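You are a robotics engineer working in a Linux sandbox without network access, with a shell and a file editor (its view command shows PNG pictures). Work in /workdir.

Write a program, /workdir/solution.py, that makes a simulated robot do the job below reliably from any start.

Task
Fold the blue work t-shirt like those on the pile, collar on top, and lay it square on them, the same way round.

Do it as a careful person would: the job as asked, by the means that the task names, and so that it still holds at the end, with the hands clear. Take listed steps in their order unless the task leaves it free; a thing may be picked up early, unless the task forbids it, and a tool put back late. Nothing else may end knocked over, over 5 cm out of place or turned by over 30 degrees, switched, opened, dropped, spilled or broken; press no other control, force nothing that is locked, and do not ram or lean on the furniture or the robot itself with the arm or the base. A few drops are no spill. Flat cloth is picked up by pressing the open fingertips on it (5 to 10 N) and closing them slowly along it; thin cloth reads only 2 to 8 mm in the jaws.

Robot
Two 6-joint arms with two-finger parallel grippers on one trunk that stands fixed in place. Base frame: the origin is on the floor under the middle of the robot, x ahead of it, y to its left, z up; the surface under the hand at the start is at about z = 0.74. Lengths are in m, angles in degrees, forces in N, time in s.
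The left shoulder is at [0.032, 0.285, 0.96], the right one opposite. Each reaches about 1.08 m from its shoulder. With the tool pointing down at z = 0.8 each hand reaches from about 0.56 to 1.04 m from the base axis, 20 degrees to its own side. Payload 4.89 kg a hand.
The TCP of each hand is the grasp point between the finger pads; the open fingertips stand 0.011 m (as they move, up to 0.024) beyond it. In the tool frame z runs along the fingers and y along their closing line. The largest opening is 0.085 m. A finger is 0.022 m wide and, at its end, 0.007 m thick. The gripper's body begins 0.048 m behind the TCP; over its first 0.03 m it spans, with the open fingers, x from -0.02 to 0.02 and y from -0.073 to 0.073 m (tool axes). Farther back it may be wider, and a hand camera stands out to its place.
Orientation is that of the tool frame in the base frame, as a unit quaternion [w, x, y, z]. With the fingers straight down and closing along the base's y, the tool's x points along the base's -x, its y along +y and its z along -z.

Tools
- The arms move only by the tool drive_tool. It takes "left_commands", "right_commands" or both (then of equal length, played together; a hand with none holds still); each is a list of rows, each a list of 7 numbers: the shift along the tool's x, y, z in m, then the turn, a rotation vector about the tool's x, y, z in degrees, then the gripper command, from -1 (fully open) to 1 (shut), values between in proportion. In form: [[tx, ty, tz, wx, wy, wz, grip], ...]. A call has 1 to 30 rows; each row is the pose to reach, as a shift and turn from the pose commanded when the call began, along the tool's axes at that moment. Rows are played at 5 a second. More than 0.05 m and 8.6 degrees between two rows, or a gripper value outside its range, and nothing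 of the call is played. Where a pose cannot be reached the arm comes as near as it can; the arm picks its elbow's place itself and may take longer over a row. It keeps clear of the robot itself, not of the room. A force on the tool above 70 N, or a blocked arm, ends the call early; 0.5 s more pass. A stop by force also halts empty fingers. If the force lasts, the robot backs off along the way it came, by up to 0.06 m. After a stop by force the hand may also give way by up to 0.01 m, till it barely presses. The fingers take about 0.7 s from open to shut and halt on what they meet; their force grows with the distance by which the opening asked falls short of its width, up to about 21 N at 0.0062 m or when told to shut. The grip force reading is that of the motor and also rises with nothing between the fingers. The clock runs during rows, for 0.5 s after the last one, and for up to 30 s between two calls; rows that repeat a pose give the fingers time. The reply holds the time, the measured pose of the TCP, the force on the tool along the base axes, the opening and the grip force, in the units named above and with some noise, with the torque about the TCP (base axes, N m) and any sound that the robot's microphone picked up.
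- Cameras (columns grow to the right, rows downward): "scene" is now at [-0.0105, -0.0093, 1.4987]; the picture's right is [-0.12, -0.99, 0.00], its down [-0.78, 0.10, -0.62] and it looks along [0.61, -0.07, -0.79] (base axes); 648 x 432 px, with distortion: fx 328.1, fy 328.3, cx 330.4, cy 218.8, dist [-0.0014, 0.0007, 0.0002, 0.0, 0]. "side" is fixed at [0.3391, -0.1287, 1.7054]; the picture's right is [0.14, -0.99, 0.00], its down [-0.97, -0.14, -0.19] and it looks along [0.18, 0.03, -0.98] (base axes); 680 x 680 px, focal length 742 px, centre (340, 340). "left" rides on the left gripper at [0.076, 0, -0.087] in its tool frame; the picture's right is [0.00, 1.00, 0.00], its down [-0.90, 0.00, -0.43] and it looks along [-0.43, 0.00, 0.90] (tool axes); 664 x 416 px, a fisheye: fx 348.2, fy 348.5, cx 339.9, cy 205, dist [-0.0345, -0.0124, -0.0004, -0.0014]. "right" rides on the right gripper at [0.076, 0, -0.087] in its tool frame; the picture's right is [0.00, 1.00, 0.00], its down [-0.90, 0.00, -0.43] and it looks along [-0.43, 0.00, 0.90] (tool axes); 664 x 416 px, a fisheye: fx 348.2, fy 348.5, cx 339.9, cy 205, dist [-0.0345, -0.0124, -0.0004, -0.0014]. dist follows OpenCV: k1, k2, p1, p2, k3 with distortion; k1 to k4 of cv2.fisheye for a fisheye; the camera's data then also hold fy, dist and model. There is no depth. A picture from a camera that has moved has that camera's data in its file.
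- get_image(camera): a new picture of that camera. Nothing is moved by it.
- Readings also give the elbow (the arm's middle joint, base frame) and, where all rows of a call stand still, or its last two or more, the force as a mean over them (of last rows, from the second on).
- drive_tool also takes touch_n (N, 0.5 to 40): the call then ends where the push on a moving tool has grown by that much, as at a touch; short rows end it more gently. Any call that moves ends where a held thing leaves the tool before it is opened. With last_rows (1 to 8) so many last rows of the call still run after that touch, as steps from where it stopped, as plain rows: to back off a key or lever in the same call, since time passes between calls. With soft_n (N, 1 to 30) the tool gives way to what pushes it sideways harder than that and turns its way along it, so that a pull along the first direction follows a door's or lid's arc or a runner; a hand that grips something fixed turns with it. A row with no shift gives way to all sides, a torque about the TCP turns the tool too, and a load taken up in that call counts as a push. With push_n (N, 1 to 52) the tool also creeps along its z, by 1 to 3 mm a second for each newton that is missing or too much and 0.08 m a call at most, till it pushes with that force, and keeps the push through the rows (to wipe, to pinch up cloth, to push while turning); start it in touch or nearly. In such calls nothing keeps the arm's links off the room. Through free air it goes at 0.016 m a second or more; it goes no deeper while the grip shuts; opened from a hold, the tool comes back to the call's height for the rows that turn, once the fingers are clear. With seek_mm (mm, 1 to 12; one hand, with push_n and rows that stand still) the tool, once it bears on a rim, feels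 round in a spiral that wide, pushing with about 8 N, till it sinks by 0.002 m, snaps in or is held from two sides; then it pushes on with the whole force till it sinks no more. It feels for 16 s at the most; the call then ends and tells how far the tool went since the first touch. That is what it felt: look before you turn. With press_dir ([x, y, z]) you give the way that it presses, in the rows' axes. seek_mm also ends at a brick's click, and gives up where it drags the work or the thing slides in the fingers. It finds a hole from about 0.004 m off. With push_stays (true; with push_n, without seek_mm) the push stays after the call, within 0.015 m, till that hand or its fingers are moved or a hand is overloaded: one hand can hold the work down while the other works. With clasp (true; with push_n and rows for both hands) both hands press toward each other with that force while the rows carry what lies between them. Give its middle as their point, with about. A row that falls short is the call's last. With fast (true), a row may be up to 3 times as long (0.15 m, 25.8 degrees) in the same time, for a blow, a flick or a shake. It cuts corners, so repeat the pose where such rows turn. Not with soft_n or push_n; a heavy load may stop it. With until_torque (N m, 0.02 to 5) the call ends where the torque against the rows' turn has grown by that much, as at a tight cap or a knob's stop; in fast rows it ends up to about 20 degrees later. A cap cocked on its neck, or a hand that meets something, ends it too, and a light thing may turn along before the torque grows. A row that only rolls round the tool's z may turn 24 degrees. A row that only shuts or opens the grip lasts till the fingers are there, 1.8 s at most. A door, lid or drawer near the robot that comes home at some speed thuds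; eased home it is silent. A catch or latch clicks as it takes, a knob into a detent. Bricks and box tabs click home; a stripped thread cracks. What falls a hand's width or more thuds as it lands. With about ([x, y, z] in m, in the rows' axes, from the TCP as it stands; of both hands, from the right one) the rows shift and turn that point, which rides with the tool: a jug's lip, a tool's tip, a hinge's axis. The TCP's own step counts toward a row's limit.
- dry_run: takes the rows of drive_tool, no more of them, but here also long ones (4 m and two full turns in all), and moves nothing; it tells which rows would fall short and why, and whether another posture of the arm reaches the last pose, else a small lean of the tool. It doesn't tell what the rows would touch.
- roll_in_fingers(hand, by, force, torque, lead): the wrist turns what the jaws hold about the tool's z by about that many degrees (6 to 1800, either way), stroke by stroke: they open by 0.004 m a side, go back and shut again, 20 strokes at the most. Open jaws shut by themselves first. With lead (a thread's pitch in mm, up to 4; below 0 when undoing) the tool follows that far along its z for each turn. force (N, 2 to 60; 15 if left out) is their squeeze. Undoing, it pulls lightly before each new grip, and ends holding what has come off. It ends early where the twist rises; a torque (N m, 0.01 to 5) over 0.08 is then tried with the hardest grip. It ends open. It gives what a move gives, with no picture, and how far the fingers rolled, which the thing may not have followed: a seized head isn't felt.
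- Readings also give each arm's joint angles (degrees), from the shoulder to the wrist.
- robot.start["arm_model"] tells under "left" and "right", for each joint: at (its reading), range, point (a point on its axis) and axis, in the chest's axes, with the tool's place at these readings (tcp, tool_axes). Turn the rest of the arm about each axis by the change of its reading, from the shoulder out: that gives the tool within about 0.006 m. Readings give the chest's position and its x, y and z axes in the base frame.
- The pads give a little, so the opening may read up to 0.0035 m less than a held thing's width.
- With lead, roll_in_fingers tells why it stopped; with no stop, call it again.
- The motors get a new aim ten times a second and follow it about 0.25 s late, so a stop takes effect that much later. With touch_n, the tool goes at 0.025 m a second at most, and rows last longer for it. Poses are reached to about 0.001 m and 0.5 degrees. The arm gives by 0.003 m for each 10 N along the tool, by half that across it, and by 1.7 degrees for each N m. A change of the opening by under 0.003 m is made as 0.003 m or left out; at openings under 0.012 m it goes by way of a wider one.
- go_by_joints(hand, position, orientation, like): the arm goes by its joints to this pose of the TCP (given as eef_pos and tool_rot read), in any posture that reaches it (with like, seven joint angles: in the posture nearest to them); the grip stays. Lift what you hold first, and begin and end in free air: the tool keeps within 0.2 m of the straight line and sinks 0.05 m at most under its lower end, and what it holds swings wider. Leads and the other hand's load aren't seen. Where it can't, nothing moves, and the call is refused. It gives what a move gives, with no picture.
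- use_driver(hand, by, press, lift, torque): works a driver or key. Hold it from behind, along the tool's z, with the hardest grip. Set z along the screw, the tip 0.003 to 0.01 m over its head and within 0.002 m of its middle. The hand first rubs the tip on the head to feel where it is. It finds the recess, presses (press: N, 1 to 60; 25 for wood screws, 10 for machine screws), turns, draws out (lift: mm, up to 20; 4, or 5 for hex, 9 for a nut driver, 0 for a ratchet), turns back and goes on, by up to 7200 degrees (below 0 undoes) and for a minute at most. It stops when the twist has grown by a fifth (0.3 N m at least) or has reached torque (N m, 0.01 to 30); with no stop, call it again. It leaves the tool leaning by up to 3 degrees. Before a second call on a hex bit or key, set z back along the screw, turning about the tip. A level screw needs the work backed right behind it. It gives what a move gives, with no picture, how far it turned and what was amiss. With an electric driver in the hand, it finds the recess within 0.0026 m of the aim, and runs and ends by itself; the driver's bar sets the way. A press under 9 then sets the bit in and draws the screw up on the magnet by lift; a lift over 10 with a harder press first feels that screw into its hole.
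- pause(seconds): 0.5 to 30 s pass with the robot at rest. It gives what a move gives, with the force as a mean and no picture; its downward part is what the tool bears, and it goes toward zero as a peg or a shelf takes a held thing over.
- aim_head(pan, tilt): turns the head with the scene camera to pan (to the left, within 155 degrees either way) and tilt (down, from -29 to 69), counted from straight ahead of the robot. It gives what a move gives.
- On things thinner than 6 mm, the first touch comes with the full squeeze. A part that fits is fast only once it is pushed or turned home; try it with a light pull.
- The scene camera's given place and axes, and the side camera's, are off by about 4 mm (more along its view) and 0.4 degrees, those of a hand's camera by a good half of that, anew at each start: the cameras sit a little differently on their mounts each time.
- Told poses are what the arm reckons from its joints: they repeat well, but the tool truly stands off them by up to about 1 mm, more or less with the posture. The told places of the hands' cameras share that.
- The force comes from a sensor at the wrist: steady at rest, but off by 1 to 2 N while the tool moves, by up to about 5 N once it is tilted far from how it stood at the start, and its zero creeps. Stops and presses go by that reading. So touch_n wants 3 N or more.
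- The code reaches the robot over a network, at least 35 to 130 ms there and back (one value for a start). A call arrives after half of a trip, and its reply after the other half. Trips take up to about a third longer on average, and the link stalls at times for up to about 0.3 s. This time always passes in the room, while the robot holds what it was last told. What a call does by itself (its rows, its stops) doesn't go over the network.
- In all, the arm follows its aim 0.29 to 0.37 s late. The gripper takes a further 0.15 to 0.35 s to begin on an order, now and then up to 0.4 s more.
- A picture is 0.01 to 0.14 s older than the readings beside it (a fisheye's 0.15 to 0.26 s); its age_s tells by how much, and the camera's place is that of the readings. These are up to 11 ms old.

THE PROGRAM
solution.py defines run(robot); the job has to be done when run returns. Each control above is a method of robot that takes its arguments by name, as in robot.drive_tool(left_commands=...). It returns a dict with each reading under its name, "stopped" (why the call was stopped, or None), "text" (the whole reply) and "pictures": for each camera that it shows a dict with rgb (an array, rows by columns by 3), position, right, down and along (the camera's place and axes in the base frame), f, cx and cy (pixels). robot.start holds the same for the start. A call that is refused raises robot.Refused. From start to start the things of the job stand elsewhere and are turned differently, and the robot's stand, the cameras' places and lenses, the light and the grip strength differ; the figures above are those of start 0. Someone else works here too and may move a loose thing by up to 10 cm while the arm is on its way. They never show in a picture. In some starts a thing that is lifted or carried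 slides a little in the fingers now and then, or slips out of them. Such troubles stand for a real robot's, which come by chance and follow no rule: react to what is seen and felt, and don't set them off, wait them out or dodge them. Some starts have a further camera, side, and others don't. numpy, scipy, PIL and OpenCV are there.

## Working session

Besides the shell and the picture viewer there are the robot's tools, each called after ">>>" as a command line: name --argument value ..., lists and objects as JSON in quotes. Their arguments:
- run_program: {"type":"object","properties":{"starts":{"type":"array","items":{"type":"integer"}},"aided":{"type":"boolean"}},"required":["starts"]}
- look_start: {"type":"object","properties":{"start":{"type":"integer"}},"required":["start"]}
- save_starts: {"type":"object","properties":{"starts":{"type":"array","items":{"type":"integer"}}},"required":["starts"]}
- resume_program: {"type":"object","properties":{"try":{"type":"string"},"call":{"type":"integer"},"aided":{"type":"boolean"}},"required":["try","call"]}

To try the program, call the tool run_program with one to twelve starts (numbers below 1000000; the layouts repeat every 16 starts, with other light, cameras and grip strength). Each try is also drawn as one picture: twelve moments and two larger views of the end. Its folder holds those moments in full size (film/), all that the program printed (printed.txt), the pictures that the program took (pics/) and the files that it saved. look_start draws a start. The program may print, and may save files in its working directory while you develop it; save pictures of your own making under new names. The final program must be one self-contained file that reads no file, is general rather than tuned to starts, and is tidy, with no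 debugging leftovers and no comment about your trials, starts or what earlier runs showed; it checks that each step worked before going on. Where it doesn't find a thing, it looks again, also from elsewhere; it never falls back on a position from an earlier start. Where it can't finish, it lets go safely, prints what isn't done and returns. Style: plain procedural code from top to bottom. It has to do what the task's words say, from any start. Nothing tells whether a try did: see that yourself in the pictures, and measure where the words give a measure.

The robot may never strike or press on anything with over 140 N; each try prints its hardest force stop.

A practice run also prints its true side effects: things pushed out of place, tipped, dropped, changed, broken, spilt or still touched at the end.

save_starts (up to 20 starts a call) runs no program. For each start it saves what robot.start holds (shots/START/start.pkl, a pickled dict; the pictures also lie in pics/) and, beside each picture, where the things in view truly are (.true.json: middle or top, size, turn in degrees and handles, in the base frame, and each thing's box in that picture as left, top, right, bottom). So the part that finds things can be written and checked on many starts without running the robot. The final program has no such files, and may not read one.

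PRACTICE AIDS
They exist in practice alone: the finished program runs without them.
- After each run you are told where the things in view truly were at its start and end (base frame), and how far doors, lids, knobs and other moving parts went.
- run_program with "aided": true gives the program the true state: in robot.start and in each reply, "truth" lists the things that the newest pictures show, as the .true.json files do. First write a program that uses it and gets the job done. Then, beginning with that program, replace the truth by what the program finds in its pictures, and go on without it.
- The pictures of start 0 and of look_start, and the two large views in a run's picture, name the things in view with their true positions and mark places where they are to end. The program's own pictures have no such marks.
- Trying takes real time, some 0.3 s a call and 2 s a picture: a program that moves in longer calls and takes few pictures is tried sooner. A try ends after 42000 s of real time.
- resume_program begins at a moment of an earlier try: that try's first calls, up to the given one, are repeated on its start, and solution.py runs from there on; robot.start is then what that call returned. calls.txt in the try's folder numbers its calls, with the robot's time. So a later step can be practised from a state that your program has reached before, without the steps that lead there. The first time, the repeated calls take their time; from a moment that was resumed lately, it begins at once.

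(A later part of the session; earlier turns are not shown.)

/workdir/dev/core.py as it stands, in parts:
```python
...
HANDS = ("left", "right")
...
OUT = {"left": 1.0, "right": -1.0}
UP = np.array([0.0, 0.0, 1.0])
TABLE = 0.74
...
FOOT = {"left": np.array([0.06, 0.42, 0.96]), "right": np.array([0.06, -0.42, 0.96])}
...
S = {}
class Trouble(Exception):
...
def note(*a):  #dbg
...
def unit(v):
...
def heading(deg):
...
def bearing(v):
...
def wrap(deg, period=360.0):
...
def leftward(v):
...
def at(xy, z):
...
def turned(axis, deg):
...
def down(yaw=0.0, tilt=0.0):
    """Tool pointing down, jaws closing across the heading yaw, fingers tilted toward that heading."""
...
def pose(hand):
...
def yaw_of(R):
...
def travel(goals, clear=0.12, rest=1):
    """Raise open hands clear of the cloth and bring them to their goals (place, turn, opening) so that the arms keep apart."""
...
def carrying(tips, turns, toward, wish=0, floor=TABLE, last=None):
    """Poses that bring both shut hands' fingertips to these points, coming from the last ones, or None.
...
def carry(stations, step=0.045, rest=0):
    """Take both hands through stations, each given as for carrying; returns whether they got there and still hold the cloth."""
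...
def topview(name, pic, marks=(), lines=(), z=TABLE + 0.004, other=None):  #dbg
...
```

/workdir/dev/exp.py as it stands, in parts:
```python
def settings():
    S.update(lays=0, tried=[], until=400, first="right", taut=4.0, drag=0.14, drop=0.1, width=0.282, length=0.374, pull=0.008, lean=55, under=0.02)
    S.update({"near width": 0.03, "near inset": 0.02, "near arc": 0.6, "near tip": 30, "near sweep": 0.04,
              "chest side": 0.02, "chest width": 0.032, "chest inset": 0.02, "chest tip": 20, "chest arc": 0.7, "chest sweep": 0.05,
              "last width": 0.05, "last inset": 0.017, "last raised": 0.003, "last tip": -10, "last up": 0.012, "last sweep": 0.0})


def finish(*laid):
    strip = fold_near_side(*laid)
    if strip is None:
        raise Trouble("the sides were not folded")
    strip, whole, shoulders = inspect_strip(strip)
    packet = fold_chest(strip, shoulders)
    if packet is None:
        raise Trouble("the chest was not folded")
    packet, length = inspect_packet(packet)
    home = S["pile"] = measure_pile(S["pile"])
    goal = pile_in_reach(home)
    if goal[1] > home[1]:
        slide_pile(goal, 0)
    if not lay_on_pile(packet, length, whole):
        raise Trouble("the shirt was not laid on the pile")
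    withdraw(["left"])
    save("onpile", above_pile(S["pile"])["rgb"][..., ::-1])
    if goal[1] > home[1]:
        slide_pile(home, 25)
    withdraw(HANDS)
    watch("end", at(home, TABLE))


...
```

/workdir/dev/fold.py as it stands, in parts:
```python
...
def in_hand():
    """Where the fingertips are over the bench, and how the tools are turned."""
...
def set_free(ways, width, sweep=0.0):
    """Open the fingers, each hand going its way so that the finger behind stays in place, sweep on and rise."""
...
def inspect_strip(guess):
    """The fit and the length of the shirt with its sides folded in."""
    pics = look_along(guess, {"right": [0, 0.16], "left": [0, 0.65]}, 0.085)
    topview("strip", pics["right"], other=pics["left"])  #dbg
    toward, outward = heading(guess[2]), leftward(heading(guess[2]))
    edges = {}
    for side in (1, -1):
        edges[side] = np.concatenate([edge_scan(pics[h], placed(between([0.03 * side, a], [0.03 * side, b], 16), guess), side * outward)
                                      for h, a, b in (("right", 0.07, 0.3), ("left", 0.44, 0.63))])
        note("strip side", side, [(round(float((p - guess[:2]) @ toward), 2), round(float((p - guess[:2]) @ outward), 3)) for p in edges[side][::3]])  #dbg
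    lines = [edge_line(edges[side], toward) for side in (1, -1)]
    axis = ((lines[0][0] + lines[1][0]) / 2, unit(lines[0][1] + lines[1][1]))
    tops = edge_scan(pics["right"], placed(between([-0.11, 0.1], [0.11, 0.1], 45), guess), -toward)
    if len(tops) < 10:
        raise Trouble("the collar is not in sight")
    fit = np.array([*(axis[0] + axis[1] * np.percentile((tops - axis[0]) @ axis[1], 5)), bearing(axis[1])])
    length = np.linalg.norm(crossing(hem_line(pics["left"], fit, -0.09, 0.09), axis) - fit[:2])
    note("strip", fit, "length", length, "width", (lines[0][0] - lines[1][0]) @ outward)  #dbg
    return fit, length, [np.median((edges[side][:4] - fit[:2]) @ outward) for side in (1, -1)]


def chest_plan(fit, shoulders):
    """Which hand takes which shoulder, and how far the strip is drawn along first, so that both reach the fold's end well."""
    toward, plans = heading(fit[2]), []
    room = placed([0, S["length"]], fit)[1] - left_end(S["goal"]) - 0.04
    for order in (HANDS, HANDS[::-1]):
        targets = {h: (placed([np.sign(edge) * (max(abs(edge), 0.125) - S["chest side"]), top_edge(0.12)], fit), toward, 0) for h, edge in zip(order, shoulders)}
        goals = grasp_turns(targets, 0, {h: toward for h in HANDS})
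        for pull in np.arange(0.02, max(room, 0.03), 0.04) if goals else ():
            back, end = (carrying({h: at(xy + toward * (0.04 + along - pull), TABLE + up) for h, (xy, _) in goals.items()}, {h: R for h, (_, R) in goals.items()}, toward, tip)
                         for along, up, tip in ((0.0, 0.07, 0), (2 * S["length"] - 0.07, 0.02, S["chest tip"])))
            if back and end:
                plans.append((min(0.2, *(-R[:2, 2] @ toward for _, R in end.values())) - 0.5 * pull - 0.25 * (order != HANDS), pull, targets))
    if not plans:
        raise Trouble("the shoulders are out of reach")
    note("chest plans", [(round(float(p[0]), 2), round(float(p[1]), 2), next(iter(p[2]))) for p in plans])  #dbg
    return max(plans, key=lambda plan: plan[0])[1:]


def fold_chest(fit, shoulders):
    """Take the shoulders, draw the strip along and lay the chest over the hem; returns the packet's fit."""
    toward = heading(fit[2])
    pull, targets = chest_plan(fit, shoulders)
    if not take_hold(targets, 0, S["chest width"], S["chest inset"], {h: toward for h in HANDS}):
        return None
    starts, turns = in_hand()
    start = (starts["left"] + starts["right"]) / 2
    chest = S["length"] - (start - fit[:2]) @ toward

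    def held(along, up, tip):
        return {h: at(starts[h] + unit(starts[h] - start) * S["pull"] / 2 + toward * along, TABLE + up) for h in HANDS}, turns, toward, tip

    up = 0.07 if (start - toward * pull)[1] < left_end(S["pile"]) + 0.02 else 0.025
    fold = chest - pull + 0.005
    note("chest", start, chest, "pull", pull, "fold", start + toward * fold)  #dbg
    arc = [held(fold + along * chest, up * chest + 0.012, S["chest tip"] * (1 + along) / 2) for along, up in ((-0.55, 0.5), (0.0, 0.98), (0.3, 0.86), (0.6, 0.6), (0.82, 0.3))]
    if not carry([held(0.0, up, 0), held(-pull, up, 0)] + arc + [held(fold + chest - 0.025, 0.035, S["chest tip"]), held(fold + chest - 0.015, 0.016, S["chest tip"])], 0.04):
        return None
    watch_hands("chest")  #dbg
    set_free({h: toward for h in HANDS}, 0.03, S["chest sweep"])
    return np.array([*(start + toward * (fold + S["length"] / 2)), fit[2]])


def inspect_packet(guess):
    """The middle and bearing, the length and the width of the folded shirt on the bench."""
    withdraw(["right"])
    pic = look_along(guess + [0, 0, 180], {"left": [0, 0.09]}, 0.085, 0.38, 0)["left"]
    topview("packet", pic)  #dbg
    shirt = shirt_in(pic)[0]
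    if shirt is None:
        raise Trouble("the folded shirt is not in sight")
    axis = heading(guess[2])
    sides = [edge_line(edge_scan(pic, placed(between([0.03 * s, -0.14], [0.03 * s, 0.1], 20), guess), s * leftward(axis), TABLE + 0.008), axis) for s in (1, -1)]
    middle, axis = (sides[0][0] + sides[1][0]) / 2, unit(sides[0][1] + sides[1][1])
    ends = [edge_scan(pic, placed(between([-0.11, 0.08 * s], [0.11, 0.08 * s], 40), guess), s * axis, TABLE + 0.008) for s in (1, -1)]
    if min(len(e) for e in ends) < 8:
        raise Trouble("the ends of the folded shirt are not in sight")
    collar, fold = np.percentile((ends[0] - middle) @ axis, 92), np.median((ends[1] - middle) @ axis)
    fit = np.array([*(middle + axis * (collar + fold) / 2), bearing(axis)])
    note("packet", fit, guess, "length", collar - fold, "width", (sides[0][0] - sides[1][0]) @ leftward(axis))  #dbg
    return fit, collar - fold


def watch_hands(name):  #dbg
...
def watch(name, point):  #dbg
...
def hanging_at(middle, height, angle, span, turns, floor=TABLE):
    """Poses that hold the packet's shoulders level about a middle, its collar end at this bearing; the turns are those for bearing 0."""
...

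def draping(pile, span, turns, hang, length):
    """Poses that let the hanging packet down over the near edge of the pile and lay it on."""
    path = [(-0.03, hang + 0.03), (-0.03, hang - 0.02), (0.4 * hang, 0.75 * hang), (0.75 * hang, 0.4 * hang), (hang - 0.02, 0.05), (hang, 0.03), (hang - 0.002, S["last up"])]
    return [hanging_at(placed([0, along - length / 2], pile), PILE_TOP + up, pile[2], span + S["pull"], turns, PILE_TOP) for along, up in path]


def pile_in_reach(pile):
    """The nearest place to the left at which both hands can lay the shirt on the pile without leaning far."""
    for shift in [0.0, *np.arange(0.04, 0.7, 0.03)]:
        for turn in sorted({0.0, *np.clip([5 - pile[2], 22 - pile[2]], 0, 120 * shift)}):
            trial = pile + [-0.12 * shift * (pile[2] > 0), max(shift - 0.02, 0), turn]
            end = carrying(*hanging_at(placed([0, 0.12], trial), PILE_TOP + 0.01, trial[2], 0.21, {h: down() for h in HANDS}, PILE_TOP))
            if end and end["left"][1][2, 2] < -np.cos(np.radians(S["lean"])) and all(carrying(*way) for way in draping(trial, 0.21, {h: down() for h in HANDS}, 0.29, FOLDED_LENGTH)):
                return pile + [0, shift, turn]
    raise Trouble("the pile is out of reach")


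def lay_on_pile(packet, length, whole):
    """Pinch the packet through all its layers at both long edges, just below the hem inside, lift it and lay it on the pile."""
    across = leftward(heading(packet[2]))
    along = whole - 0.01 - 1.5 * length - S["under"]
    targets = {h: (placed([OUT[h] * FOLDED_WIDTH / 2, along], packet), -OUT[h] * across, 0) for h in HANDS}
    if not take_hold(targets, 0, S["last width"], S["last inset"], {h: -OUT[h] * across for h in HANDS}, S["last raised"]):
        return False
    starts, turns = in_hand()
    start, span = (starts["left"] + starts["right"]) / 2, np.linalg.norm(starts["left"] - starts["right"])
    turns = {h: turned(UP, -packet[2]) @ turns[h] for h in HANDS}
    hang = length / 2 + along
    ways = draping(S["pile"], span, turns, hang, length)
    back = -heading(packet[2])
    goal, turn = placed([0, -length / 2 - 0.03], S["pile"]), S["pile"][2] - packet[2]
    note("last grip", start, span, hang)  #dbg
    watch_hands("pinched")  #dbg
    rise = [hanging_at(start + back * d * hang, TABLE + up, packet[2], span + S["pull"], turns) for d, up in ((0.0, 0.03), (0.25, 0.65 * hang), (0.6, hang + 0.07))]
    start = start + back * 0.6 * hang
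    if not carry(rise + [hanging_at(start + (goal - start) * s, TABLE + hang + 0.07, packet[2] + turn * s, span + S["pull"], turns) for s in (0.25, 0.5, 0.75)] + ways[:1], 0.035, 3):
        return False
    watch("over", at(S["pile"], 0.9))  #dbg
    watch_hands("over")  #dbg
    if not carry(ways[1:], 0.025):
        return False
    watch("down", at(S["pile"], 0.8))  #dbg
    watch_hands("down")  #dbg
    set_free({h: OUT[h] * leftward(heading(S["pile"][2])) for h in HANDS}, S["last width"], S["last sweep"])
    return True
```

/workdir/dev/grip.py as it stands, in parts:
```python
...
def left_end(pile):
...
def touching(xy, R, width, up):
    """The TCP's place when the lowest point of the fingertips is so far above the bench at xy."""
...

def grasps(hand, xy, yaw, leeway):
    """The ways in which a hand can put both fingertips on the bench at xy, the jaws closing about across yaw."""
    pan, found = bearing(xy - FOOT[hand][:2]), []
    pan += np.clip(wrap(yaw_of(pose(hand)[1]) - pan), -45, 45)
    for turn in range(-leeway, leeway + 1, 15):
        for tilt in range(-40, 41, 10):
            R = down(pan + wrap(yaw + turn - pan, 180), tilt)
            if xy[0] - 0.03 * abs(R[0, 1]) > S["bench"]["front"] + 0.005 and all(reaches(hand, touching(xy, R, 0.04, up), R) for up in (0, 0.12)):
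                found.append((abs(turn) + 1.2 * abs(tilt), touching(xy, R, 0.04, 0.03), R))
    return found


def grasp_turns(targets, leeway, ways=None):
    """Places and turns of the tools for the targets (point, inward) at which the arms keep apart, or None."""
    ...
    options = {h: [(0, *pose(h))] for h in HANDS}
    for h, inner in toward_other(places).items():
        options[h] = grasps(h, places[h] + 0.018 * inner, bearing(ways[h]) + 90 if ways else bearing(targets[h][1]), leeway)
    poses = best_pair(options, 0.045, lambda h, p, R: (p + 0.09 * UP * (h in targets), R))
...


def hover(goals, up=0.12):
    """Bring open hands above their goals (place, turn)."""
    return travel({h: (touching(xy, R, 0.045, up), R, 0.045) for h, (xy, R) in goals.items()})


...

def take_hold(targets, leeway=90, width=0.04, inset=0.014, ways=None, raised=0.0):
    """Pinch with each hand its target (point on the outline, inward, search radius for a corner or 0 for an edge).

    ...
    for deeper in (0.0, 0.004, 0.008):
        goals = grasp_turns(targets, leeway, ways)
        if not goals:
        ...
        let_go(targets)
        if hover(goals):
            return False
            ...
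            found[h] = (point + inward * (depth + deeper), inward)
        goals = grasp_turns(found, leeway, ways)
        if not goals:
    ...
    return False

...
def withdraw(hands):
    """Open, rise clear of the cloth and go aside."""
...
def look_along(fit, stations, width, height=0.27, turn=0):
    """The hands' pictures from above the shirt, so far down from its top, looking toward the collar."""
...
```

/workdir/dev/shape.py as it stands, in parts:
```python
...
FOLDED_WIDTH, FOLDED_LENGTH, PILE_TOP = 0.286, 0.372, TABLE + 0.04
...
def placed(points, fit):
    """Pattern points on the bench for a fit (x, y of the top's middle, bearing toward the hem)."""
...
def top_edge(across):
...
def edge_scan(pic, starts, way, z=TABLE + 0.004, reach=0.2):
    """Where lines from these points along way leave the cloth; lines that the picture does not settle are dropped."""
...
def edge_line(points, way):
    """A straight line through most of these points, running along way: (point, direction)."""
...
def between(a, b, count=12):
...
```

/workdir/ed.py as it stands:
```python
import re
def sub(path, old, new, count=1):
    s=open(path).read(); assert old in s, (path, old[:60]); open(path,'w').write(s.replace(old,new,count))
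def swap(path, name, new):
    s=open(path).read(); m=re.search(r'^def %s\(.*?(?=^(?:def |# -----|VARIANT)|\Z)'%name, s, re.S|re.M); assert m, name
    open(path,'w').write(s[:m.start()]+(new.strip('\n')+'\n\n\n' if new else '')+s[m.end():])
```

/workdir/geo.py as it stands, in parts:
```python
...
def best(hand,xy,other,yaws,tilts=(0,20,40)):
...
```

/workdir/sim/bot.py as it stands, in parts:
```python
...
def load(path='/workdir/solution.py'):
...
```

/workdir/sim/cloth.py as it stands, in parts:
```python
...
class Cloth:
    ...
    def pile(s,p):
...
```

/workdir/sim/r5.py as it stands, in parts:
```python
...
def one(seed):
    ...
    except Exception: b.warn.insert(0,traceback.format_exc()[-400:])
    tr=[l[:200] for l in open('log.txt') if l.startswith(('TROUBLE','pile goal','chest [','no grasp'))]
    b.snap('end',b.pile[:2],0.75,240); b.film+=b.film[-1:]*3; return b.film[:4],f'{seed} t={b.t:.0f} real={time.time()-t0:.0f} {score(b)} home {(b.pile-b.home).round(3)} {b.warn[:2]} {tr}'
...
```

```bash
cd /workdir; R=runs/019_start9; ls $R | grep '^d'; grep -v -E "^   pic" $R/log.txt | cut -c1-230 | tail -n +28
```

```text
d001_flat.png
d002_pulled.png
d003_rolled.png
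d004_left_near.png
d005_right_near.png
d006_strip.png
d007_left_chest.png
d008_right_chest.png
d009_packet.png
d010_left_pinched.png
d011_right_pinched.png
d012_head_over.png
d013_side_over.png
d014_left_over.png
d015_right_over.png
d016_head_down.png
d017_side_down.png
d018_left_down.png
d019_right_down.png
d020_onpile.png
d021_head_end.png
d022_side_end.png
strip side -1 [(0.07, -0.131), (0.12, -0.13), (0.16, -0.131), (0.21, -0.129), (0.25, -0.13), (0.3, -0.13), (0.53, -0.132), (0.57, -0.133), (0.6, -0.135)]
strip [0.62, -0.255, 90.198] length 0.683 width 0.288
chest plans [(-0.8, 0.1, 'left'), (-0.56, 0.14, 'left'), (-0.59, 0.18, 'left'), (-0.45, 0.22, 'left'), (-0.3, 0.26, 'left'), (-0.49, 0.3, 'left'), (-0.34, 0.34, 'left'), (-0.19, 0.38, 'left'), (-0.41, 0.02, 'right'), (-0.28, 0.06,
t=238.9 n=10 real=2 | l [ 0.735 -0.233  0.884] F[-0.8, 0.9, -0.1] w=0.0452 | r [ 0.487 -0.234  0.885] F[0.4, 1.6, 0.2] w=0.0449
   truth right [[0.523, 0.426, 0.762], [0.662, 0.41, 0.754], [0.559, -0.122, 0.745], [0.671, -0.093, 0.762]] [0.611, -0.239, 0.742] 0.53 0.77
   truth left [[0.523, 0.426, 0.762], [0.662, 0.41, 0.754], [0.559, -0.122, 0.745], [0.671, -0.093, 0.762]] [0.611, -0.239, 0.742] 0.53 0.77
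target right [0.497, -0.233] [-0.003, 1.0] 0 -> [0.497, -0.219] [-0.003, 1.0]
target left [0.745, -0.233] [-0.003, 1.0] 0 -> [0.745, -0.229] [-0.003, 1.0]
t=240.7 n=5 real=10 | l [ 0.741 -0.208  0.768] F[-1.8, 0.4, 6.3] w=0.0323 | r [ 0.489 -0.199  0.768] F[-1.2, 0.8, 11.9] w=0.0323
t=243.0 n=5 real=36 | l [ 0.741 -0.194  0.768] F[-1.6, -1.1, 11.3] w=0.0044 | r [ 0.489 -0.184  0.77 ] F[0.0, -0.6, 18.3] w=0.0037
chest [0.621, -0.189] 0.308 pull 0.14 fold [0.62, -0.016]
t=249.9 n=30 real=96 | l [0.744 0.282 0.773] F[-0.8, -0.2, 3.0] w=0.0024 | r [0.481 0.289 0.77 ] F[1.2, 0.3, 3.2] w=0.0027
   truth left [[0.547, 0.305, 0.753], [0.672, 0.285, 0.747], [0.648, 0.142, 0.764], [0.462, 0.175, 0.744]] [0.61, 0.273, 0.778] 0.28 0.796
   truth right [[0.547, 0.305, 0.753], [0.672, 0.285, 0.747], [0.648, 0.142, 0.764], [0.462, 0.175, 0.744]] [0.61, 0.273, 0.778] 0.28 0.796
t=252.3 n=8 real=31 | l [0.744 0.346 0.826] F[-0.8, 0.1, -0.2] w=0.0303 | r [0.48  0.353 0.823] F[0.1, 1.3, 0.0] w=0.0299
travel (1, 2) 0.01
t=255.9 n=12 real=14 | l [0.42  0.619 1.051] F[-0.7, 0.3, 0.2] w=0.0452 | r [ 0.422 -0.401  1.049] F[-0.4, 0.1, 0.3] w=0.0449
t=258.6 n=10 real=2 | l [0.622 0.082 1.12 ] F[-0.9, 0.8, -0.3] w=0.0853 | r [ 0.422 -0.401  1.05 ] F[-0.2, -0.1, 0.2] w=0.0449
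   truth left [[0.553, 0.322, 0.752], [0.67, 0.294, 0.746], [0.639, 0.155, 0.763], [0.451, 0.199, 0.743]] [0.612, 0.331, 0.742] 0.3 0.785
packet [0.606, 0.17, 87.839] [0.62, 0.171, 90.198] length 0.349 width 0.312
t=260.3 n=4 real=1 | l [0.622 0.082 1.12 ] F[-0.8, 0.4, -0.2] w=0.0853 | r [ 0.444 -0.52   1.139] F[-0.3, 0.0, 0.3] w=0.0847
   truth right [[0.553, 0.322, 0.752], [0.67, 0.294, 0.746], [0.639, 0.155, 0.763], [0.451, 0.199, 0.743]] [0.612, 0.331, 0.742] 0.3 0.785
pile seen [0.614, -0.566, -14.669] 0.267 [([0.607, -0.564, 0.769], -14.0), ([0.622, -0.558, 0.749], -17.0)]
t=263.0 n=8 real=2 | l [0.622 0.082 1.12 ] F[-0.3, -0.1, 0.0] w=0.0853 | r [ 0.567 -0.748  0.873] F[-0.6, 0.4, 0.6] w=0.0799
t=266.7 n=15 real=4 | l [0.622 0.082 1.119] F[-0.2, 0.0, 0.1] w=0.0853 | r [ 0.607 -0.622  0.758] F[-0.6, -0.9, -0.3] w=0.0799
t=268.3 n=5 real=1 | l [0.622 0.082 1.119] F[-0.7, 0.9, 0.2] w=0.0853 | r [ 0.605 -0.66   0.912] F[-0.2, 0.0, -0.3] w=0.0799
t=270.8 n=9 real=2 | l [0.622 0.082 1.119] F[-0.4, 0.4, -0.1] w=0.0853 | r [ 0.444 -0.459  1.14 ] F[0.0, -0.4, 0.0] w=0.0847
   truth right [[0.553, 0.322, 0.752], [0.67, 0.294, 0.746], [0.639, 0.155, 0.763], [0.451, 0.199, 0.743]] [0.612, 0.331, 0.742] 0.3 0.785
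pile seen [0.613, -0.469, -2.291] 0.261 [([0.607, -0.468, 0.769], -2.0), ([0.624, -0.472, 0.749], -5.0)]
t=274.3 n=13 real=2 | l [0.468 0.304 0.882] F[-0.9, -0.1, -0.2] w=0.0452 | r [0.752 0.284 0.883] F[0.9, -0.1, 0.9] w=0.0449
   truth left [[0.553, 0.322, 0.752], [0.67, 0.294, 0.746], [0.639, 0.155, 0.763], [0.451, 0.199, 0.743]] [0.612, 0.331, 0.742] 0.3 0.785
   truth right [[0.553, 0.322, 0.752], [0.67, 0.294, 0.746], [0.639, 0.155, 0.763], [0.451, 0.199, 0.743]] [0.612, 0.331, 0.742] 0.3 0.785
target left [0.468, 0.305] [0.999, -0.038] 0 -> [0.472, 0.305] [0.999, -0.038]
target right [0.754, 0.294] [-0.999, 0.038] 0 -> [0.773, 0.293] [-0.999, 0.038]
t=276.1 n=5 real=13 | l [0.491 0.304 0.767] F[1.7, 0.3, 10.6] w=0.052 | r [0.755 0.284 0.771] F[0.1, -0.6, 8.4] w=0.0503
t=278.4 n=5 real=46 | l [0.511 0.303 0.771] F[-5.2, 1.2, 22.7] w=0.0051 | r [0.732 0.283 0.773] F[2.3, -0.8, 13.0] w=0.0061
last grip [0.622, 0.299] 0.221 0.304
   truth left [[0.549, 0.324, 0.751], [0.667, 0.295, 0.746], [0.637, 0.157, 0.763], [0.452, 0.202, 0.742]] [0.61, 0.334, 0.744] 0.28 0.787
   truth right [[0.549, 0.324, 0.751], [0.667, 0.295, 0.746], [0.637, 0.157, 0.763], [0.452, 0.202, 0.742]] [0.61, 0.334, 0.744] 0.28 0.787
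t=285.4 n=30 real=109 | l [ 0.424 -0.171  1.131] F[-0.7, 0.6, -0.9] w=0.0044 | r [ 0.519 -0.372  1.132] F[1.2, 1.2, 0.0] w=0.0044
t=288.3 n=11 real=41 | l [ 0.405 -0.346  1.137] F[-1.2, 0.4, -0.8] w=0.0044 | r [ 0.389 -0.578  1.132] F[0.8, 1.6, -0.1] w=0.0044
   truth scene [[0.52, -0.626, 0.773], [0.424, -0.511, 1.078], [0.391, -0.494, 0.938], [0.425, -0.296, 0.937]] [0.447, -0.446, 1.1] 0.16 1.15
   truth left [[0.52, -0.626, 0.773], [0.424, -0.511, 1.077], [0.39, -0.495, 0.938], [0.425, -0.295, 0.937]] [0.447, -0.446, 1.1] 0.16 1.15
   truth right [[0.52, -0.626, 0.773], [0.424, -0.511, 1.077], [0.39, -0.495, 0.938], [0.425, -0.295, 0.937]] [0.447, -0.446, 1.1] 0.16 1.15
t=296.4 n=23 real=100 | l [ 0.735 -0.35   0.813] F[-0.4, 0.3, 1.1] w=0.0044 | r [ 0.72  -0.587  0.811] F[1.0, 1.3, 4.3] w=0.0044
   truth scene [[0.527, -0.615, 0.755], [0.693, -0.545, 0.781], [0.596, -0.471, 0.809], [0.603, -0.318, 0.749]] [0.777, -0.462, 0.789] 0.28 0.83
   truth left [[0.527, -0.615, 0.755], [0.693, -0.545, 0.781], [0.596, -0.471, 0.809], [0.603, -0.318, 0.749]] [0.777, -0.462, 0.789] 0.28 0.83
   truth right [[0.527, -0.615, 0.755], [0.693, -0.545, 0.781], [0.596, -0.471, 0.809], [0.603, -0.318, 0.749]] [0.777, -0.462, 0.789] 0.28 0.83
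t=299.6 n=5 real=27 | l [ 0.738 -0.328  0.867] F[-0.9, 0.3, -0.2] w=0.0496 | r [ 0.722 -0.613  0.858] F[0.4, 1.9, 0.6] w=0.05
t=304.0 n=14 real=3 | l [0.421 0.62  1.052] F[-0.2, 0.4, -0.3] w=0.0449 | r [ 0.722 -0.613  0.858] F[0.3, 1.4, 0.5] w=0.05
t=306.2 n=8 real=1 | l [0.421 0.621 1.052] F[-0.4, 0.9, -0.3] w=0.0449 | r [ 0.444 -0.461  1.141] F[-0.1, 0.2, 0.1] w=0.0847
   truth right [[0.526, -0.615, 0.755], [0.693, -0.545, 0.781], [0.593, -0.471, 0.809], [0.601, -0.321, 0.748]] [0.778, -0.464, 0.781] 0.29 0.83
t=308.7 n=8 real=2 | l [0.42  0.621 1.052] F[-0.4, 0.6, -0.1] w=0.0449 | r [ 0.619 -0.272  0.876] F[-1.0, 0.4, 0.0] w=0.0799
t=312.7 n=16 real=25 | l [0.42  0.62  1.052] F[-0.8, 0.5, 0.2] w=0.0449 | r [ 0.654 -0.412  0.764] F[-1.5, 5.7, 5.0] w=0.0813
   >> stopped in row 3 (right hand): the held thing left the tool; the commanded pose is now the measured one
t=313.8 n=5 real=13 | l [0.421 0.62  1.052] F[0.1, 0.3, 0.0] w=0.0449 | r [ 0.661 -0.38   0.83 ] F[-1.5, 0.6, -1.1] w=0.0799
t=314.9 n=2 real=1 | l [0.421 0.62  1.052] F[-0.4, 0.2, 0.3] w=0.0449 | r [ 0.664 -0.374  0.916] F[-1.0, 0.1, -0.7] w=0.0799
t=317.4 n=9 real=2 | l [0.42  0.62  1.052] F[-0.4, 0.6, 0.0] w=0.0449 | r [ 0.449 -0.522  1.141] F[0.1, 0.3, -0.1] w=0.0847
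   truth right [[0.498, -0.687, 0.755], [0.676, -0.655, 0.781], [0.594, -0.562, 0.809], [0.635, -0.414, 0.748]] [0.776, -0.595, 0.781] 0.29 0.83
pile seen [0.612, -0.568, -10.844] 0.305 [([0.608, -0.562, 0.769], -15.0), ([0.622, -0.557, 0.749], -16.0)]
t=319.3 n=3 real=1 | l [0.42  0.621 1.05 ] F[-0.1, 0.5, 0.4] w=0.0449 | r [ 0.42 -0.4   1.05] F[-0.2, -0.2, 0.2] w=0.0449
   truth scene [[0.498, -0.687, 0.755], [0.676, -0.655, 0.781], [0.594, -0.562, 0.809], [0.635, -0.414, 0.748]] [0.776, -0.595, 0.781] 0.29 0.83
```

```bash
cd /workdir && R=runs/019_start9 && python3 mont.py 4 480 $R/d007* $R/d008* $R/pics/18[0-9]_left.png $R/d010* $R/d011* $R/d012* $R/d014* $R/d015* $R/d016* $R/d018* $R/d019* $R/d020* $R/d013* $R/d017* $R/d022*; ls $R/pics/*.png | xargs -n1 basename | tr '\n' ' '
```

```text
153_right.png 154_left.png 156_right.png 157_left.png 163_scene.png 165_scene.png 166_left.png 167_right.png 171_right.png 172_left.png 174_right.png 175_left.png 180_left.png 181_right.png 186_left.png 188_right.png 194_right.png 196_left.png 197_right.png 200_left.png 201_right.png 206_scene.png 207_side.png 208_left.png 209_right.png 212_scene.png 213_side.png 214_left.png 215_right.png 219_right.png 226_right.png 229_scene.png 230_side.png 
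```

View /workdir/v/m0.png

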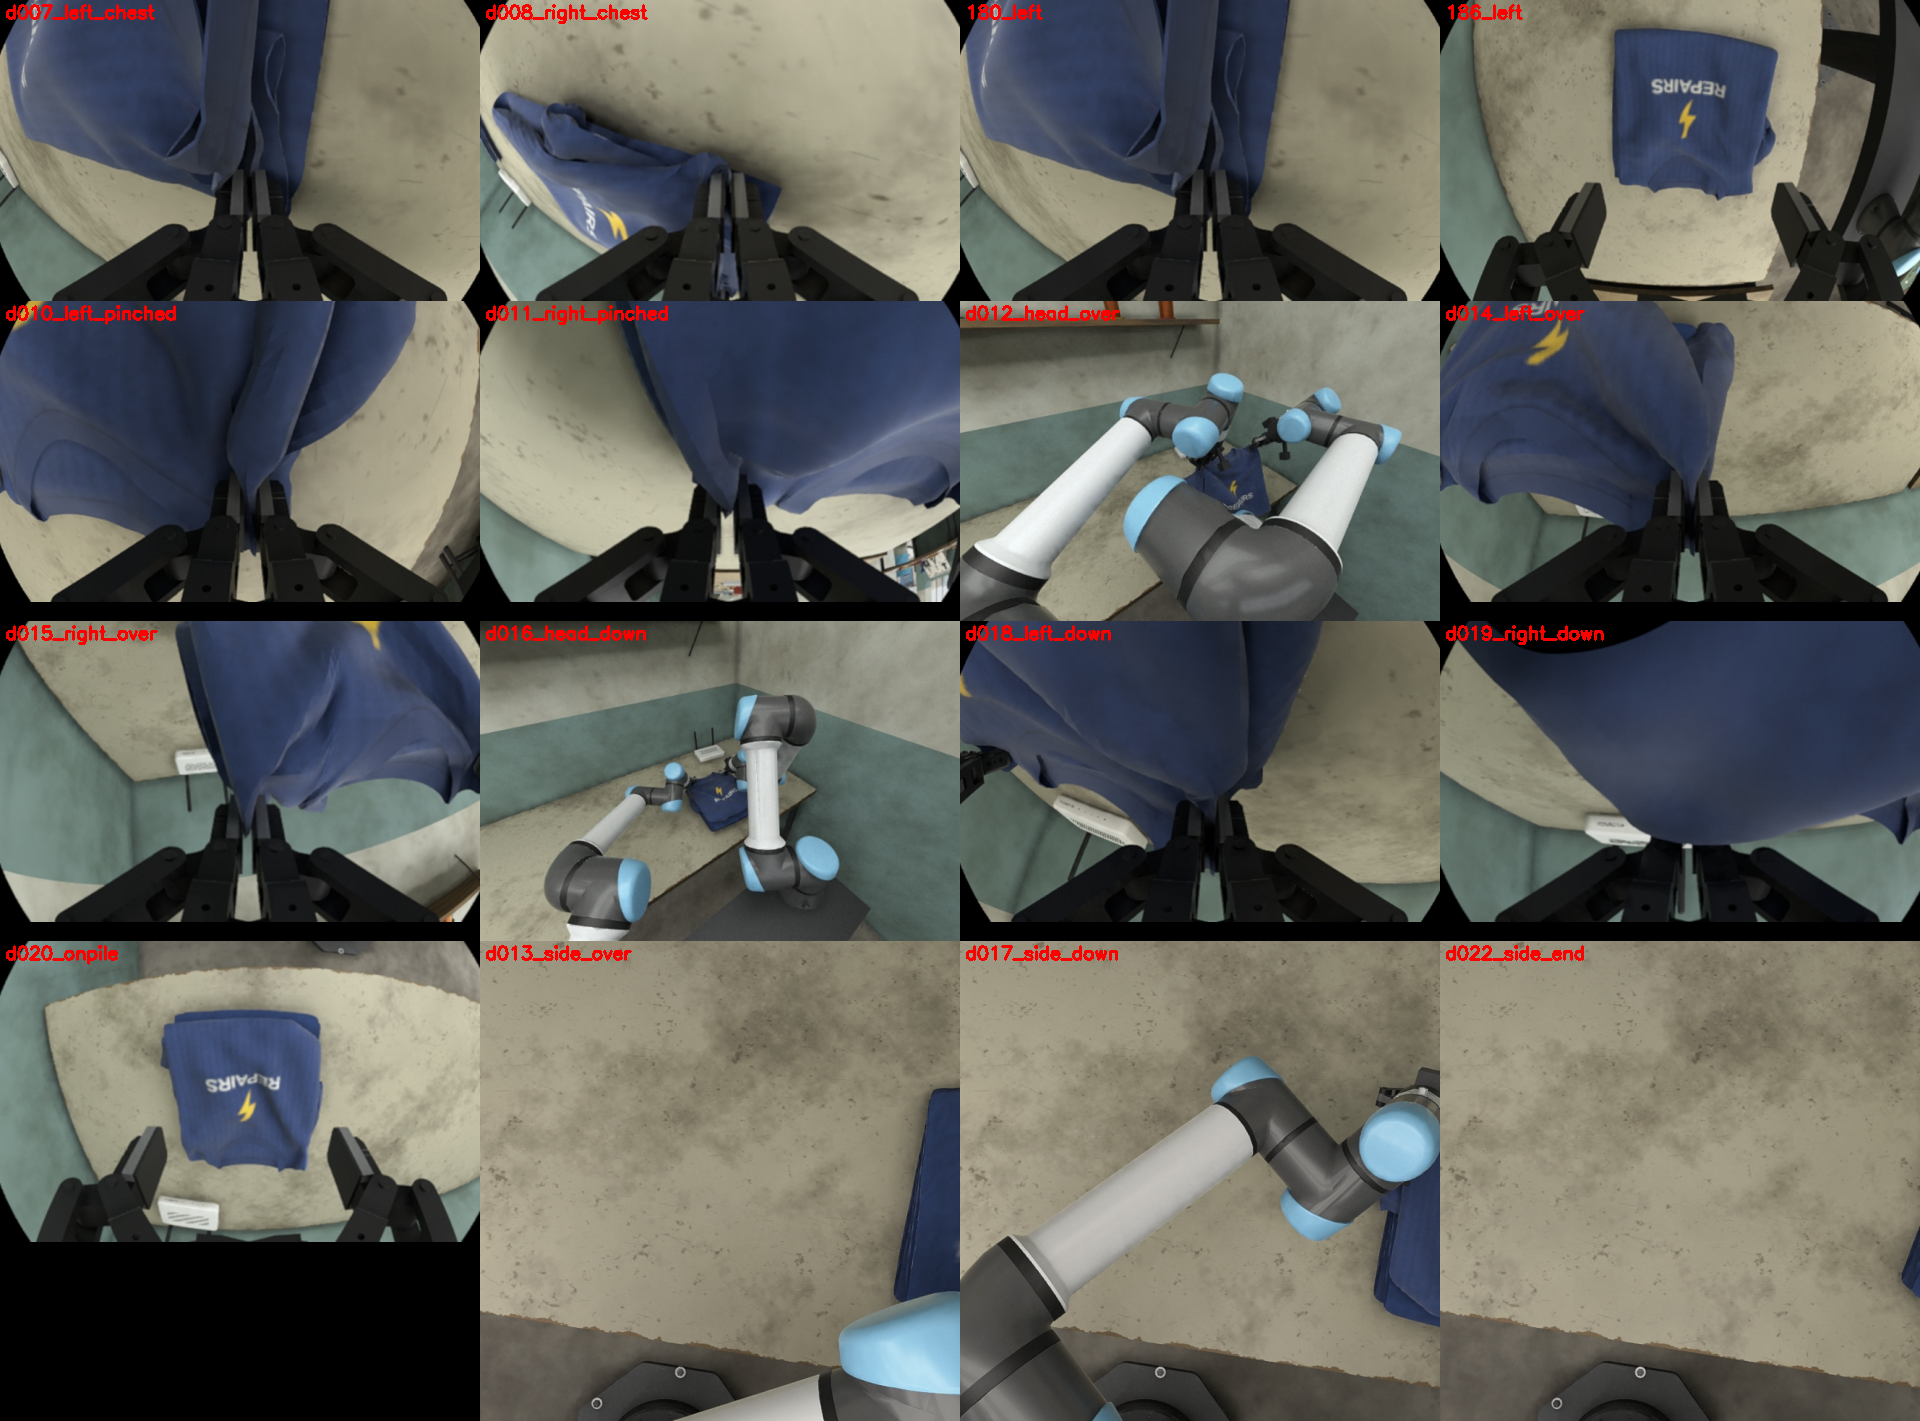

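```bash
cd /workdir && mkdir -p old/dev019 && cp dev/{core,shape,survey,grip,spread,fold,exp}.py old/dev019/ && python3 - <<'EOF'
import pickle
for r,n in (('018_start9','p017_left'),('019_start9','p015_left'),('019_start9','p009_right')):
    try: print(pickle.load(open(f'runs/{r}/{n}.pkl','rb'))['truth'])
    except Exception as e: print(e)
EOF
cat > /tmp/e.py <<'EOF'
from ed import sub, swap
swap('dev/fold.py', 'chest_plan', '''def hem_plan(fit, length, sides, pull):
    """Which hand takes which corner of the hem, so that both reach the fold's end best."""
    way, plans = -heading(fit[2]), []
    for order in (HANDS, HANDS[::-1]):
        targets = {h: (placed([side - np.sign(side) * S["hem side"], length], fit), way, 0) for h, side in zip(order, sides)}
        goals = grasp_turns(targets, 15, {h: way for h in HANDS})
        if goals:
            back, end = (carrying({h: at(xy + way * (0.04 + along - pull), TABLE + up) for h, (xy, _) in goals.items()}, {h: R for h, (_, R) in goals.items()}, way, tip)
                         for along, up, tip in ((0.0, 0.07, 0), (length - 0.1, 0.02, S["hem tip"])))
            if back and end:
                plans.append((min(-R[:2, 2] @ way for _, R in end.values()), targets))
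    if not plans:
        raise Trouble("the hem is out of reach")
    note("hem plans", [(round(float(p[0]), 2), next(iter(p[1]))) for p in plans])  #dbg
    return max(plans, key=lambda plan: plan[0])[1]
''')
swap('dev/fold.py', 'fold_chest', '''def fold_hem(fit, length, sides):
    """Take the hem, draw the strip along by it and lay the lower part over the sleeves; returns the packet's fit."""
    way = -heading(fit[2])
    pull = max(fit[1] - max(left_end(S["goal"]) + 0.05 + S["length"], 0.1), 0.0) if way[1] > 0 else 0.0
    if not take_hold(hem_plan(fit, length, sides, pull), 15, S["hem width"], S["hem inset"], {h: way for h in HANDS}):
        return None
    starts, turns = in_hand()
    start = (starts["left"] + starts["right"]) / 2
    part = (fit[:2] - start) @ way - S["length"]

    def held(along, up, tip):
        return {h: at(starts[h] + unit(starts[h] - start) * S["pull"] / 2 + way * along, TABLE + up) for h in HANDS}, turns, way, tip

    up = 0.07 if (start - way * pull)[1] < left_end(S["pile"]) + 0.02 else 0.025
    fold = part - pull
    note("hem", start, part, "pull", pull, "fold", start + way * fold)  #dbg
    arc = [held(fold + along * part, up * part + 0.012, S["hem tip"] * (1 + along) / 2) for along, up in ((-0.55, 0.5), (0.0, 0.9), (0.3, 0.82), (0.6, 0.6), (0.82, 0.3))]
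    if not carry([held(0.0, up, 0), held(-pull, up, 0)] + arc + [held(fold + part - 0.025, 0.04, S["hem tip"]), held(fold + part - 0.015, 0.024, S["hem tip"])], 0.04):
        return None
    watch_hands("hem")  #dbg
    set_free({h: way for h in HANDS}, 0.03, S["hem sweep"])
    return np.array([*(fit[:2] - way * pull), fit[2]])
''')
swap('dev/fold.py', 'inspect_packet', '''def inspect_packet(guess):
    """The fit, the length and the width of the folded shirt that lies print down on the bench."""
    withdraw(["right"])
    middle = np.array([*placed([0, S["length"] / 2], guess), 270.0 + wrap(guess[2] - 90, 180)])
    pic = look_along(middle, {"left": [0, 0.09]}, 0.085, 0.38, 0)["left"]
    topview("packet", pic)  #dbg
    axis = heading(guess[2])
    sides = [edge_line(edge_scan(pic, placed(between([0.03 * s, 0.07], [0.03 * s, 0.32], 20), guess), s * leftward(axis), TABLE + 0.008), axis) for s in (1, -1)]
    middle, axis = (sides[0][0] + sides[1][0]) / 2, unit(sides[0][1] + sides[1][1])
    ends = [edge_scan(pic, placed(between([-0.11, 0.18 + 0.08 * s], [0.11, 0.18 + 0.08 * s], 40), guess), s * axis, TABLE + 0.006 + 0.003 * s) for s in (-1, 1)]
    if min(len(e) for e in ends) < 8:
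        raise Trouble("the ends of the folded shirt are not in sight")
    collar, fold = np.percentile((ends[0] - middle) @ axis, 5), np.median((ends[1] - middle) @ axis)
    fit = np.array([*(middle + axis * collar), bearing(axis)])
    note("packet", fit, guess, "length", fold - collar, "width", (sides[0][0] - sides[1][0]) @ leftward(axis))  #dbg
    return fit, fold - collar
''')
sub('dev/fold.py', '''    return fit, length, [np.median((edges[side][:4] - fit[:2]) @ outward) for side in (1, -1)]''',
 '''    return fit, length, [np.median((edges[side][-4:] - fit[:2]) @ outward) for side in (1, -1)]''')
swap('dev/fold.py', 'pile_in_reach', '''def pile_in_reach(pile):
    """The nearest place to the left at which both hands can lay the shirt on the pile without leaning far."""
    turns = {h: down(S["last yaw"][h]) for h in HANDS}
    for shift in [0.0, *np.arange(0.04, 0.7, 0.03)]:
        for turn in sorted({0.0, *np.clip([5 - pile[2], 22 - pile[2]], 0, 120 * shift)}):
            trial = pile + [-0.12 * shift * (pile[2] > 0), max(shift - 0.02, 0), turn]
            end = carrying(*hanging_at(placed([0, 0.17], trial), PILE_TOP + 0.01, trial[2], 0.24, turns, PILE_TOP))
            if end and end["left"][1][2, 2] < -np.cos(np.radians(S["lean"])) and all(carrying(*way) for way in draping(trial, 0.24, turns, 0.28, FOLDED_LENGTH)):
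                return pile + [0, shift, turn]
    raise Trouble("the pile is out of reach")
''')
swap('dev/fold.py', 'draping', '''def draping(pile, span, turns, hang, length):
    """Poses that let the hanging packet down over the near edge of the pile and lay it on."""
    path = [(-0.03, hang + 0.03), (-0.03, hang - 0.02), (0.4 * hang, 0.75 * hang), (0.75 * hang, 0.4 * hang), (hang - 0.03, 0.05), (hang - S["last short"], S["last up"])]
    return [hanging_at(placed([0, along - length / 2], pile), PILE_TOP + up, pile[2], span + S["pull"], turns, PILE_TOP) for along, up in path]
''')
swap('dev/fold.py', 'lay_on_pile', '''def lay_on_pile(packet, length, whole):
    """Pinch shoulders and hem together, lift the packet and let it down on the pile with its other face up."""
    way = heading(packet[2])
    deep = 2 * length - whole + 0.015 + S["under"] - top_edge(S["last side"])
    width = min(deep + 0.003, S["last width"])
    targets = {h: (placed([OUT[h] * S["last side"], top_edge(S["last side"])], packet), way, 0) for h in HANDS}
    if not take_hold(targets, 0, width, deep - width / 2, {h: way for h in HANDS}, S["last raised"], {h: packet[2] + S["last yaw"][h] for h in HANDS}):
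        return False
    starts, turns = in_hand()
    start, span = (starts["left"] + starts["right"]) / 2, np.linalg.norm(starts["left"] - starts["right"])
    turns = {h: turned(UP, -packet[2]) @ turns[h] for h in HANDS}
    hang = length - (start - packet[:2]) @ way
    ways = draping(S["pile"], span, turns, hang, length)
    goal, turn = placed([0, -length / 2 - 0.03], S["pile"]), wrap(S["pile"][2] - packet[2])
    note("last grip", start, span, hang, "deep", deep)  #dbg
    watch_hands("pinched")  #dbg
    rise = [hanging_at(start + way * d * hang, TABLE + up, packet[2], span + S["pull"], turns) for d, up in ((0.0, 0.03), (0.25, 0.65 * hang), (0.6, hang + 0.07))]
    start = start + way * 0.6 * hang
    if not carry(rise + [hanging_at(start + (goal - start) * s, TABLE + hang + 0.07, packet[2] + turn * s, span + S["pull"], turns) for s in (0.25, 0.5, 0.75)] + ways[:1], 0.035, 3):
        return False
    watch("over", at(S["pile"], 0.9))  #dbg
    watch_hands("over")  #dbg
    if not carry(ways[1:], 0.025):
        return False
    watch("down", at(S["pile"], 0.8))  #dbg
    watch_hands("down")  #dbg
    set_free({h: heading(S["pile"][2]) for h in HANDS}, 0.035, S["last sweep"])
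    watch_hands("free")  #dbg
    return True
''')
sub('dev/grip.py', '''def grasps(hand, xy, yaw, leeway):
    """The ways in which a hand can put both fingertips on the bench at xy, the jaws closing about across yaw."""
    pan, found = bearing(xy - FOOT[hand][:2]), []
    pan += np.clip(wrap(yaw_of(pose(hand)[1]) - pan), -45, 45)
''', '''def grasps(hand, xy, yaw, leeway, exact=False):
    """The ways in which a hand can put both fingertips on the bench at xy, the jaws closing about across yaw."""
    pan, found = bearing(xy - FOOT[hand][:2]), []
    pan = yaw if exact else pan + np.clip(wrap(yaw_of(pose(hand)[1]) - pan), -45, 45)
''')
sub('dev/grip.py', 'def grasp_turns(targets, leeway, ways=None):', 'def grasp_turns(targets, leeway, ways=None, yaws=None):')
sub('dev/grip.py', 'bearing(ways[h]) + 90 if ways else bearing(targets[h][1]), leeway)', 'yaws[h] if yaws else bearing(ways[h]) + 90 if ways else bearing(targets[h][1]), leeway, bool(yaws))')
sub('dev/grip.py', 'ways=None, raised=0.0):', 'ways=None, raised=0.0, yaws=None):')
sub('dev/grip.py', 'goals = grasp_turns(targets, leeway, ways)', 'goals = grasp_turns(targets, leeway, ways, yaws)')
sub('dev/grip.py', 'goals = grasp_turns(found, leeway, ways)', 'goals = grasp_turns(found, leeway, ways, yaws)')
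sub('dev/grip.py', '''def hover(goals, up=0.12):
    """Bring open hands above their goals (place, turn)."""
    return travel({h: (touching(xy, R, 0.045, up), R, 0.045) for h, (xy, R) in goals.items()})''', '''def hover(goals, width):
    """Bring open hands above their goals (place, turn)."""
    return travel({h: (touching(xy, R, width, 0.12), R, width) for h, (xy, R) in goals.items()})''')
sub('dev/grip.py', 'if hover(goals):', 'if hover(goals, max(width, 0.045)):')
s=open('dev/exp.py').read()
a=s.index('              "chest side"'); b=s.index('def finish')
s=s[:a]+'''              "hem side": 0.028, "hem width": 0.03, "hem inset": 0.018, "hem tip": 20, "hem sweep": 0.04,
              "last width": 0.07, "last side": 0.118, "last raised": 0.003, "last tip": 10, "last up": 0.016, "last sweep": 0.08, "last short": 0.012,
              "last yaw": {"left": -90, "right": -90}})


'''+s[b:]
s=s.replace('length=0.374','length=0.362').replace('''    strip, whole, shoulders = inspect_strip(strip)
    packet = fold_chest(strip, shoulders)''','''    strip, whole, sides = inspect_strip(strip)
    packet = fold_hem(strip, whole, sides)''').replace('the chest was not','the hem was not')
open('dev/exp.py','w').write(s)
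EOF
python3 /tmp/e.py; python3 build.py core shape survey grip spread fold exp; cd sim; export OMP_NUM_THREADS=1 OPENBLAS_NUM_THREADS=1; sed -i "s/'chest \[',/'hem [','hem plans','packet',/" r5.py; time python3 r5.py 9 0; grep -h -E "travel|TROUBLE|packet|clear|WARN|last" /tmp/s9/log.txt /tmp/s0/log.txt | cut -c1-200
```

```text
{'name': 'blue work t-shirt', 'centre': [0.617, -0.058, 0.752], 'corners': [[0.475, 0.114, 0.752], [0.474, -0.21, 0.753], [0.761, -0.211, 0.755], [0.759, 0.104, 0.756]], 'top_z': 0.78, 'own_corners': [[0.54, 0.115, 0.759], [0.657, 0.096, 0.746], [0.661, -0.052, 0.749], [0.471, -0.091, 0.751]], 'lies_open': 0.28, 'neck': [0.614, 0.111, 0.748]}
{'name': 'blue work t-shirt', 'centre': [0.606, 0.164, 0.753], 'corners': [[0.451, 0.031, 0.759], [0.745, -0.008, 0.749], [0.772, 0.3, 0.752], [0.473, 0.328, 0.771]], 'top_z': 0.785, 'own_corners': [[0.553, 0.322, 0.752], [0.67, 0.294, 0.746], [0.639, 0.155, 0.763], [0.451, 0.199, 0.743]], 'lies_open': 0.3, 'neck': [0.612, 0.331, 0.742]}
{'name': 'blue work t-shirt', 'centre': [0.618, 0.067, 0.747], 'corners': [[0.473, 0.423, 0.744], [0.484, -0.216, 0.755], [0.757, -0.226, 0.751], [0.757, 0.422, 0.742]], 'top_z': 0.77, 'own_corners': [[0.523, 0.426, 0.762], [0.662, 0.41, 0.754], [0.559, -0.122, 0.745], [0.671, -0.093, 0.762]], 'lies_open': 0.53, 'neck': [0.611, -0.239, 0.742]}
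unused: ['clearance']
the shirt was not laid on the pile
9 t=86 real=43 far -4.7 near -1.1 left +37.8 right -32.8 neck +22.1 fill 0.80 front 0.22 top 4.6 home [ 0.015  0.08  11.683] [] ['pile goal [0.607, -0.464, -2.0]\n', "hem plans [(-0.17, 'right')]\n", 'hem [0.597, 0.351] 0.266 pull 0.0 fold [0.606, 0.085]\n', 'packet [0.615, -0.295, 91.436] [0.626, -0.276, 91.782] length 0.318 width 0.296\n', 'TROUBLE the shirt was not laid on the pile\n']
0 t=84 real=28 far -2.5 near +2.7 left +28.1 right +0.4 neck +0.4 fill 0.73 front 0.79 top 8.9 home [0. 0. 0.] [] ['pile goal [0.542, -0.512, 1.0]\n', "hem plans [(-0.34, 'right')]\n", 'hem [0.599, 0.36] 0.28 pull 0.0 fold [0.602, 0.08]\n', 'packet [0.606, -0.292, 90.376] [0.623, -0.282, 90.736] length 0.347 width 0.294\n']
packet [0.615, -0.295, 91.436] [0.626, -0.276, 91.782] length 0.318 width 0.296
travel (2, 0) 0.036
TROUBLE the shirt was not laid on the pile
travel (2, 2) 0.006
packet [0.606, -0.292, 90.376] [0.623, -0.282, 90.736] length 0.347 width 0.294
travel (2, 0) 0.042
last grip [0.605, -0.24] 0.236 0.294 deep 0.03
real	0m44.761s
user	1m12.182s
sys	0m0.476s
```

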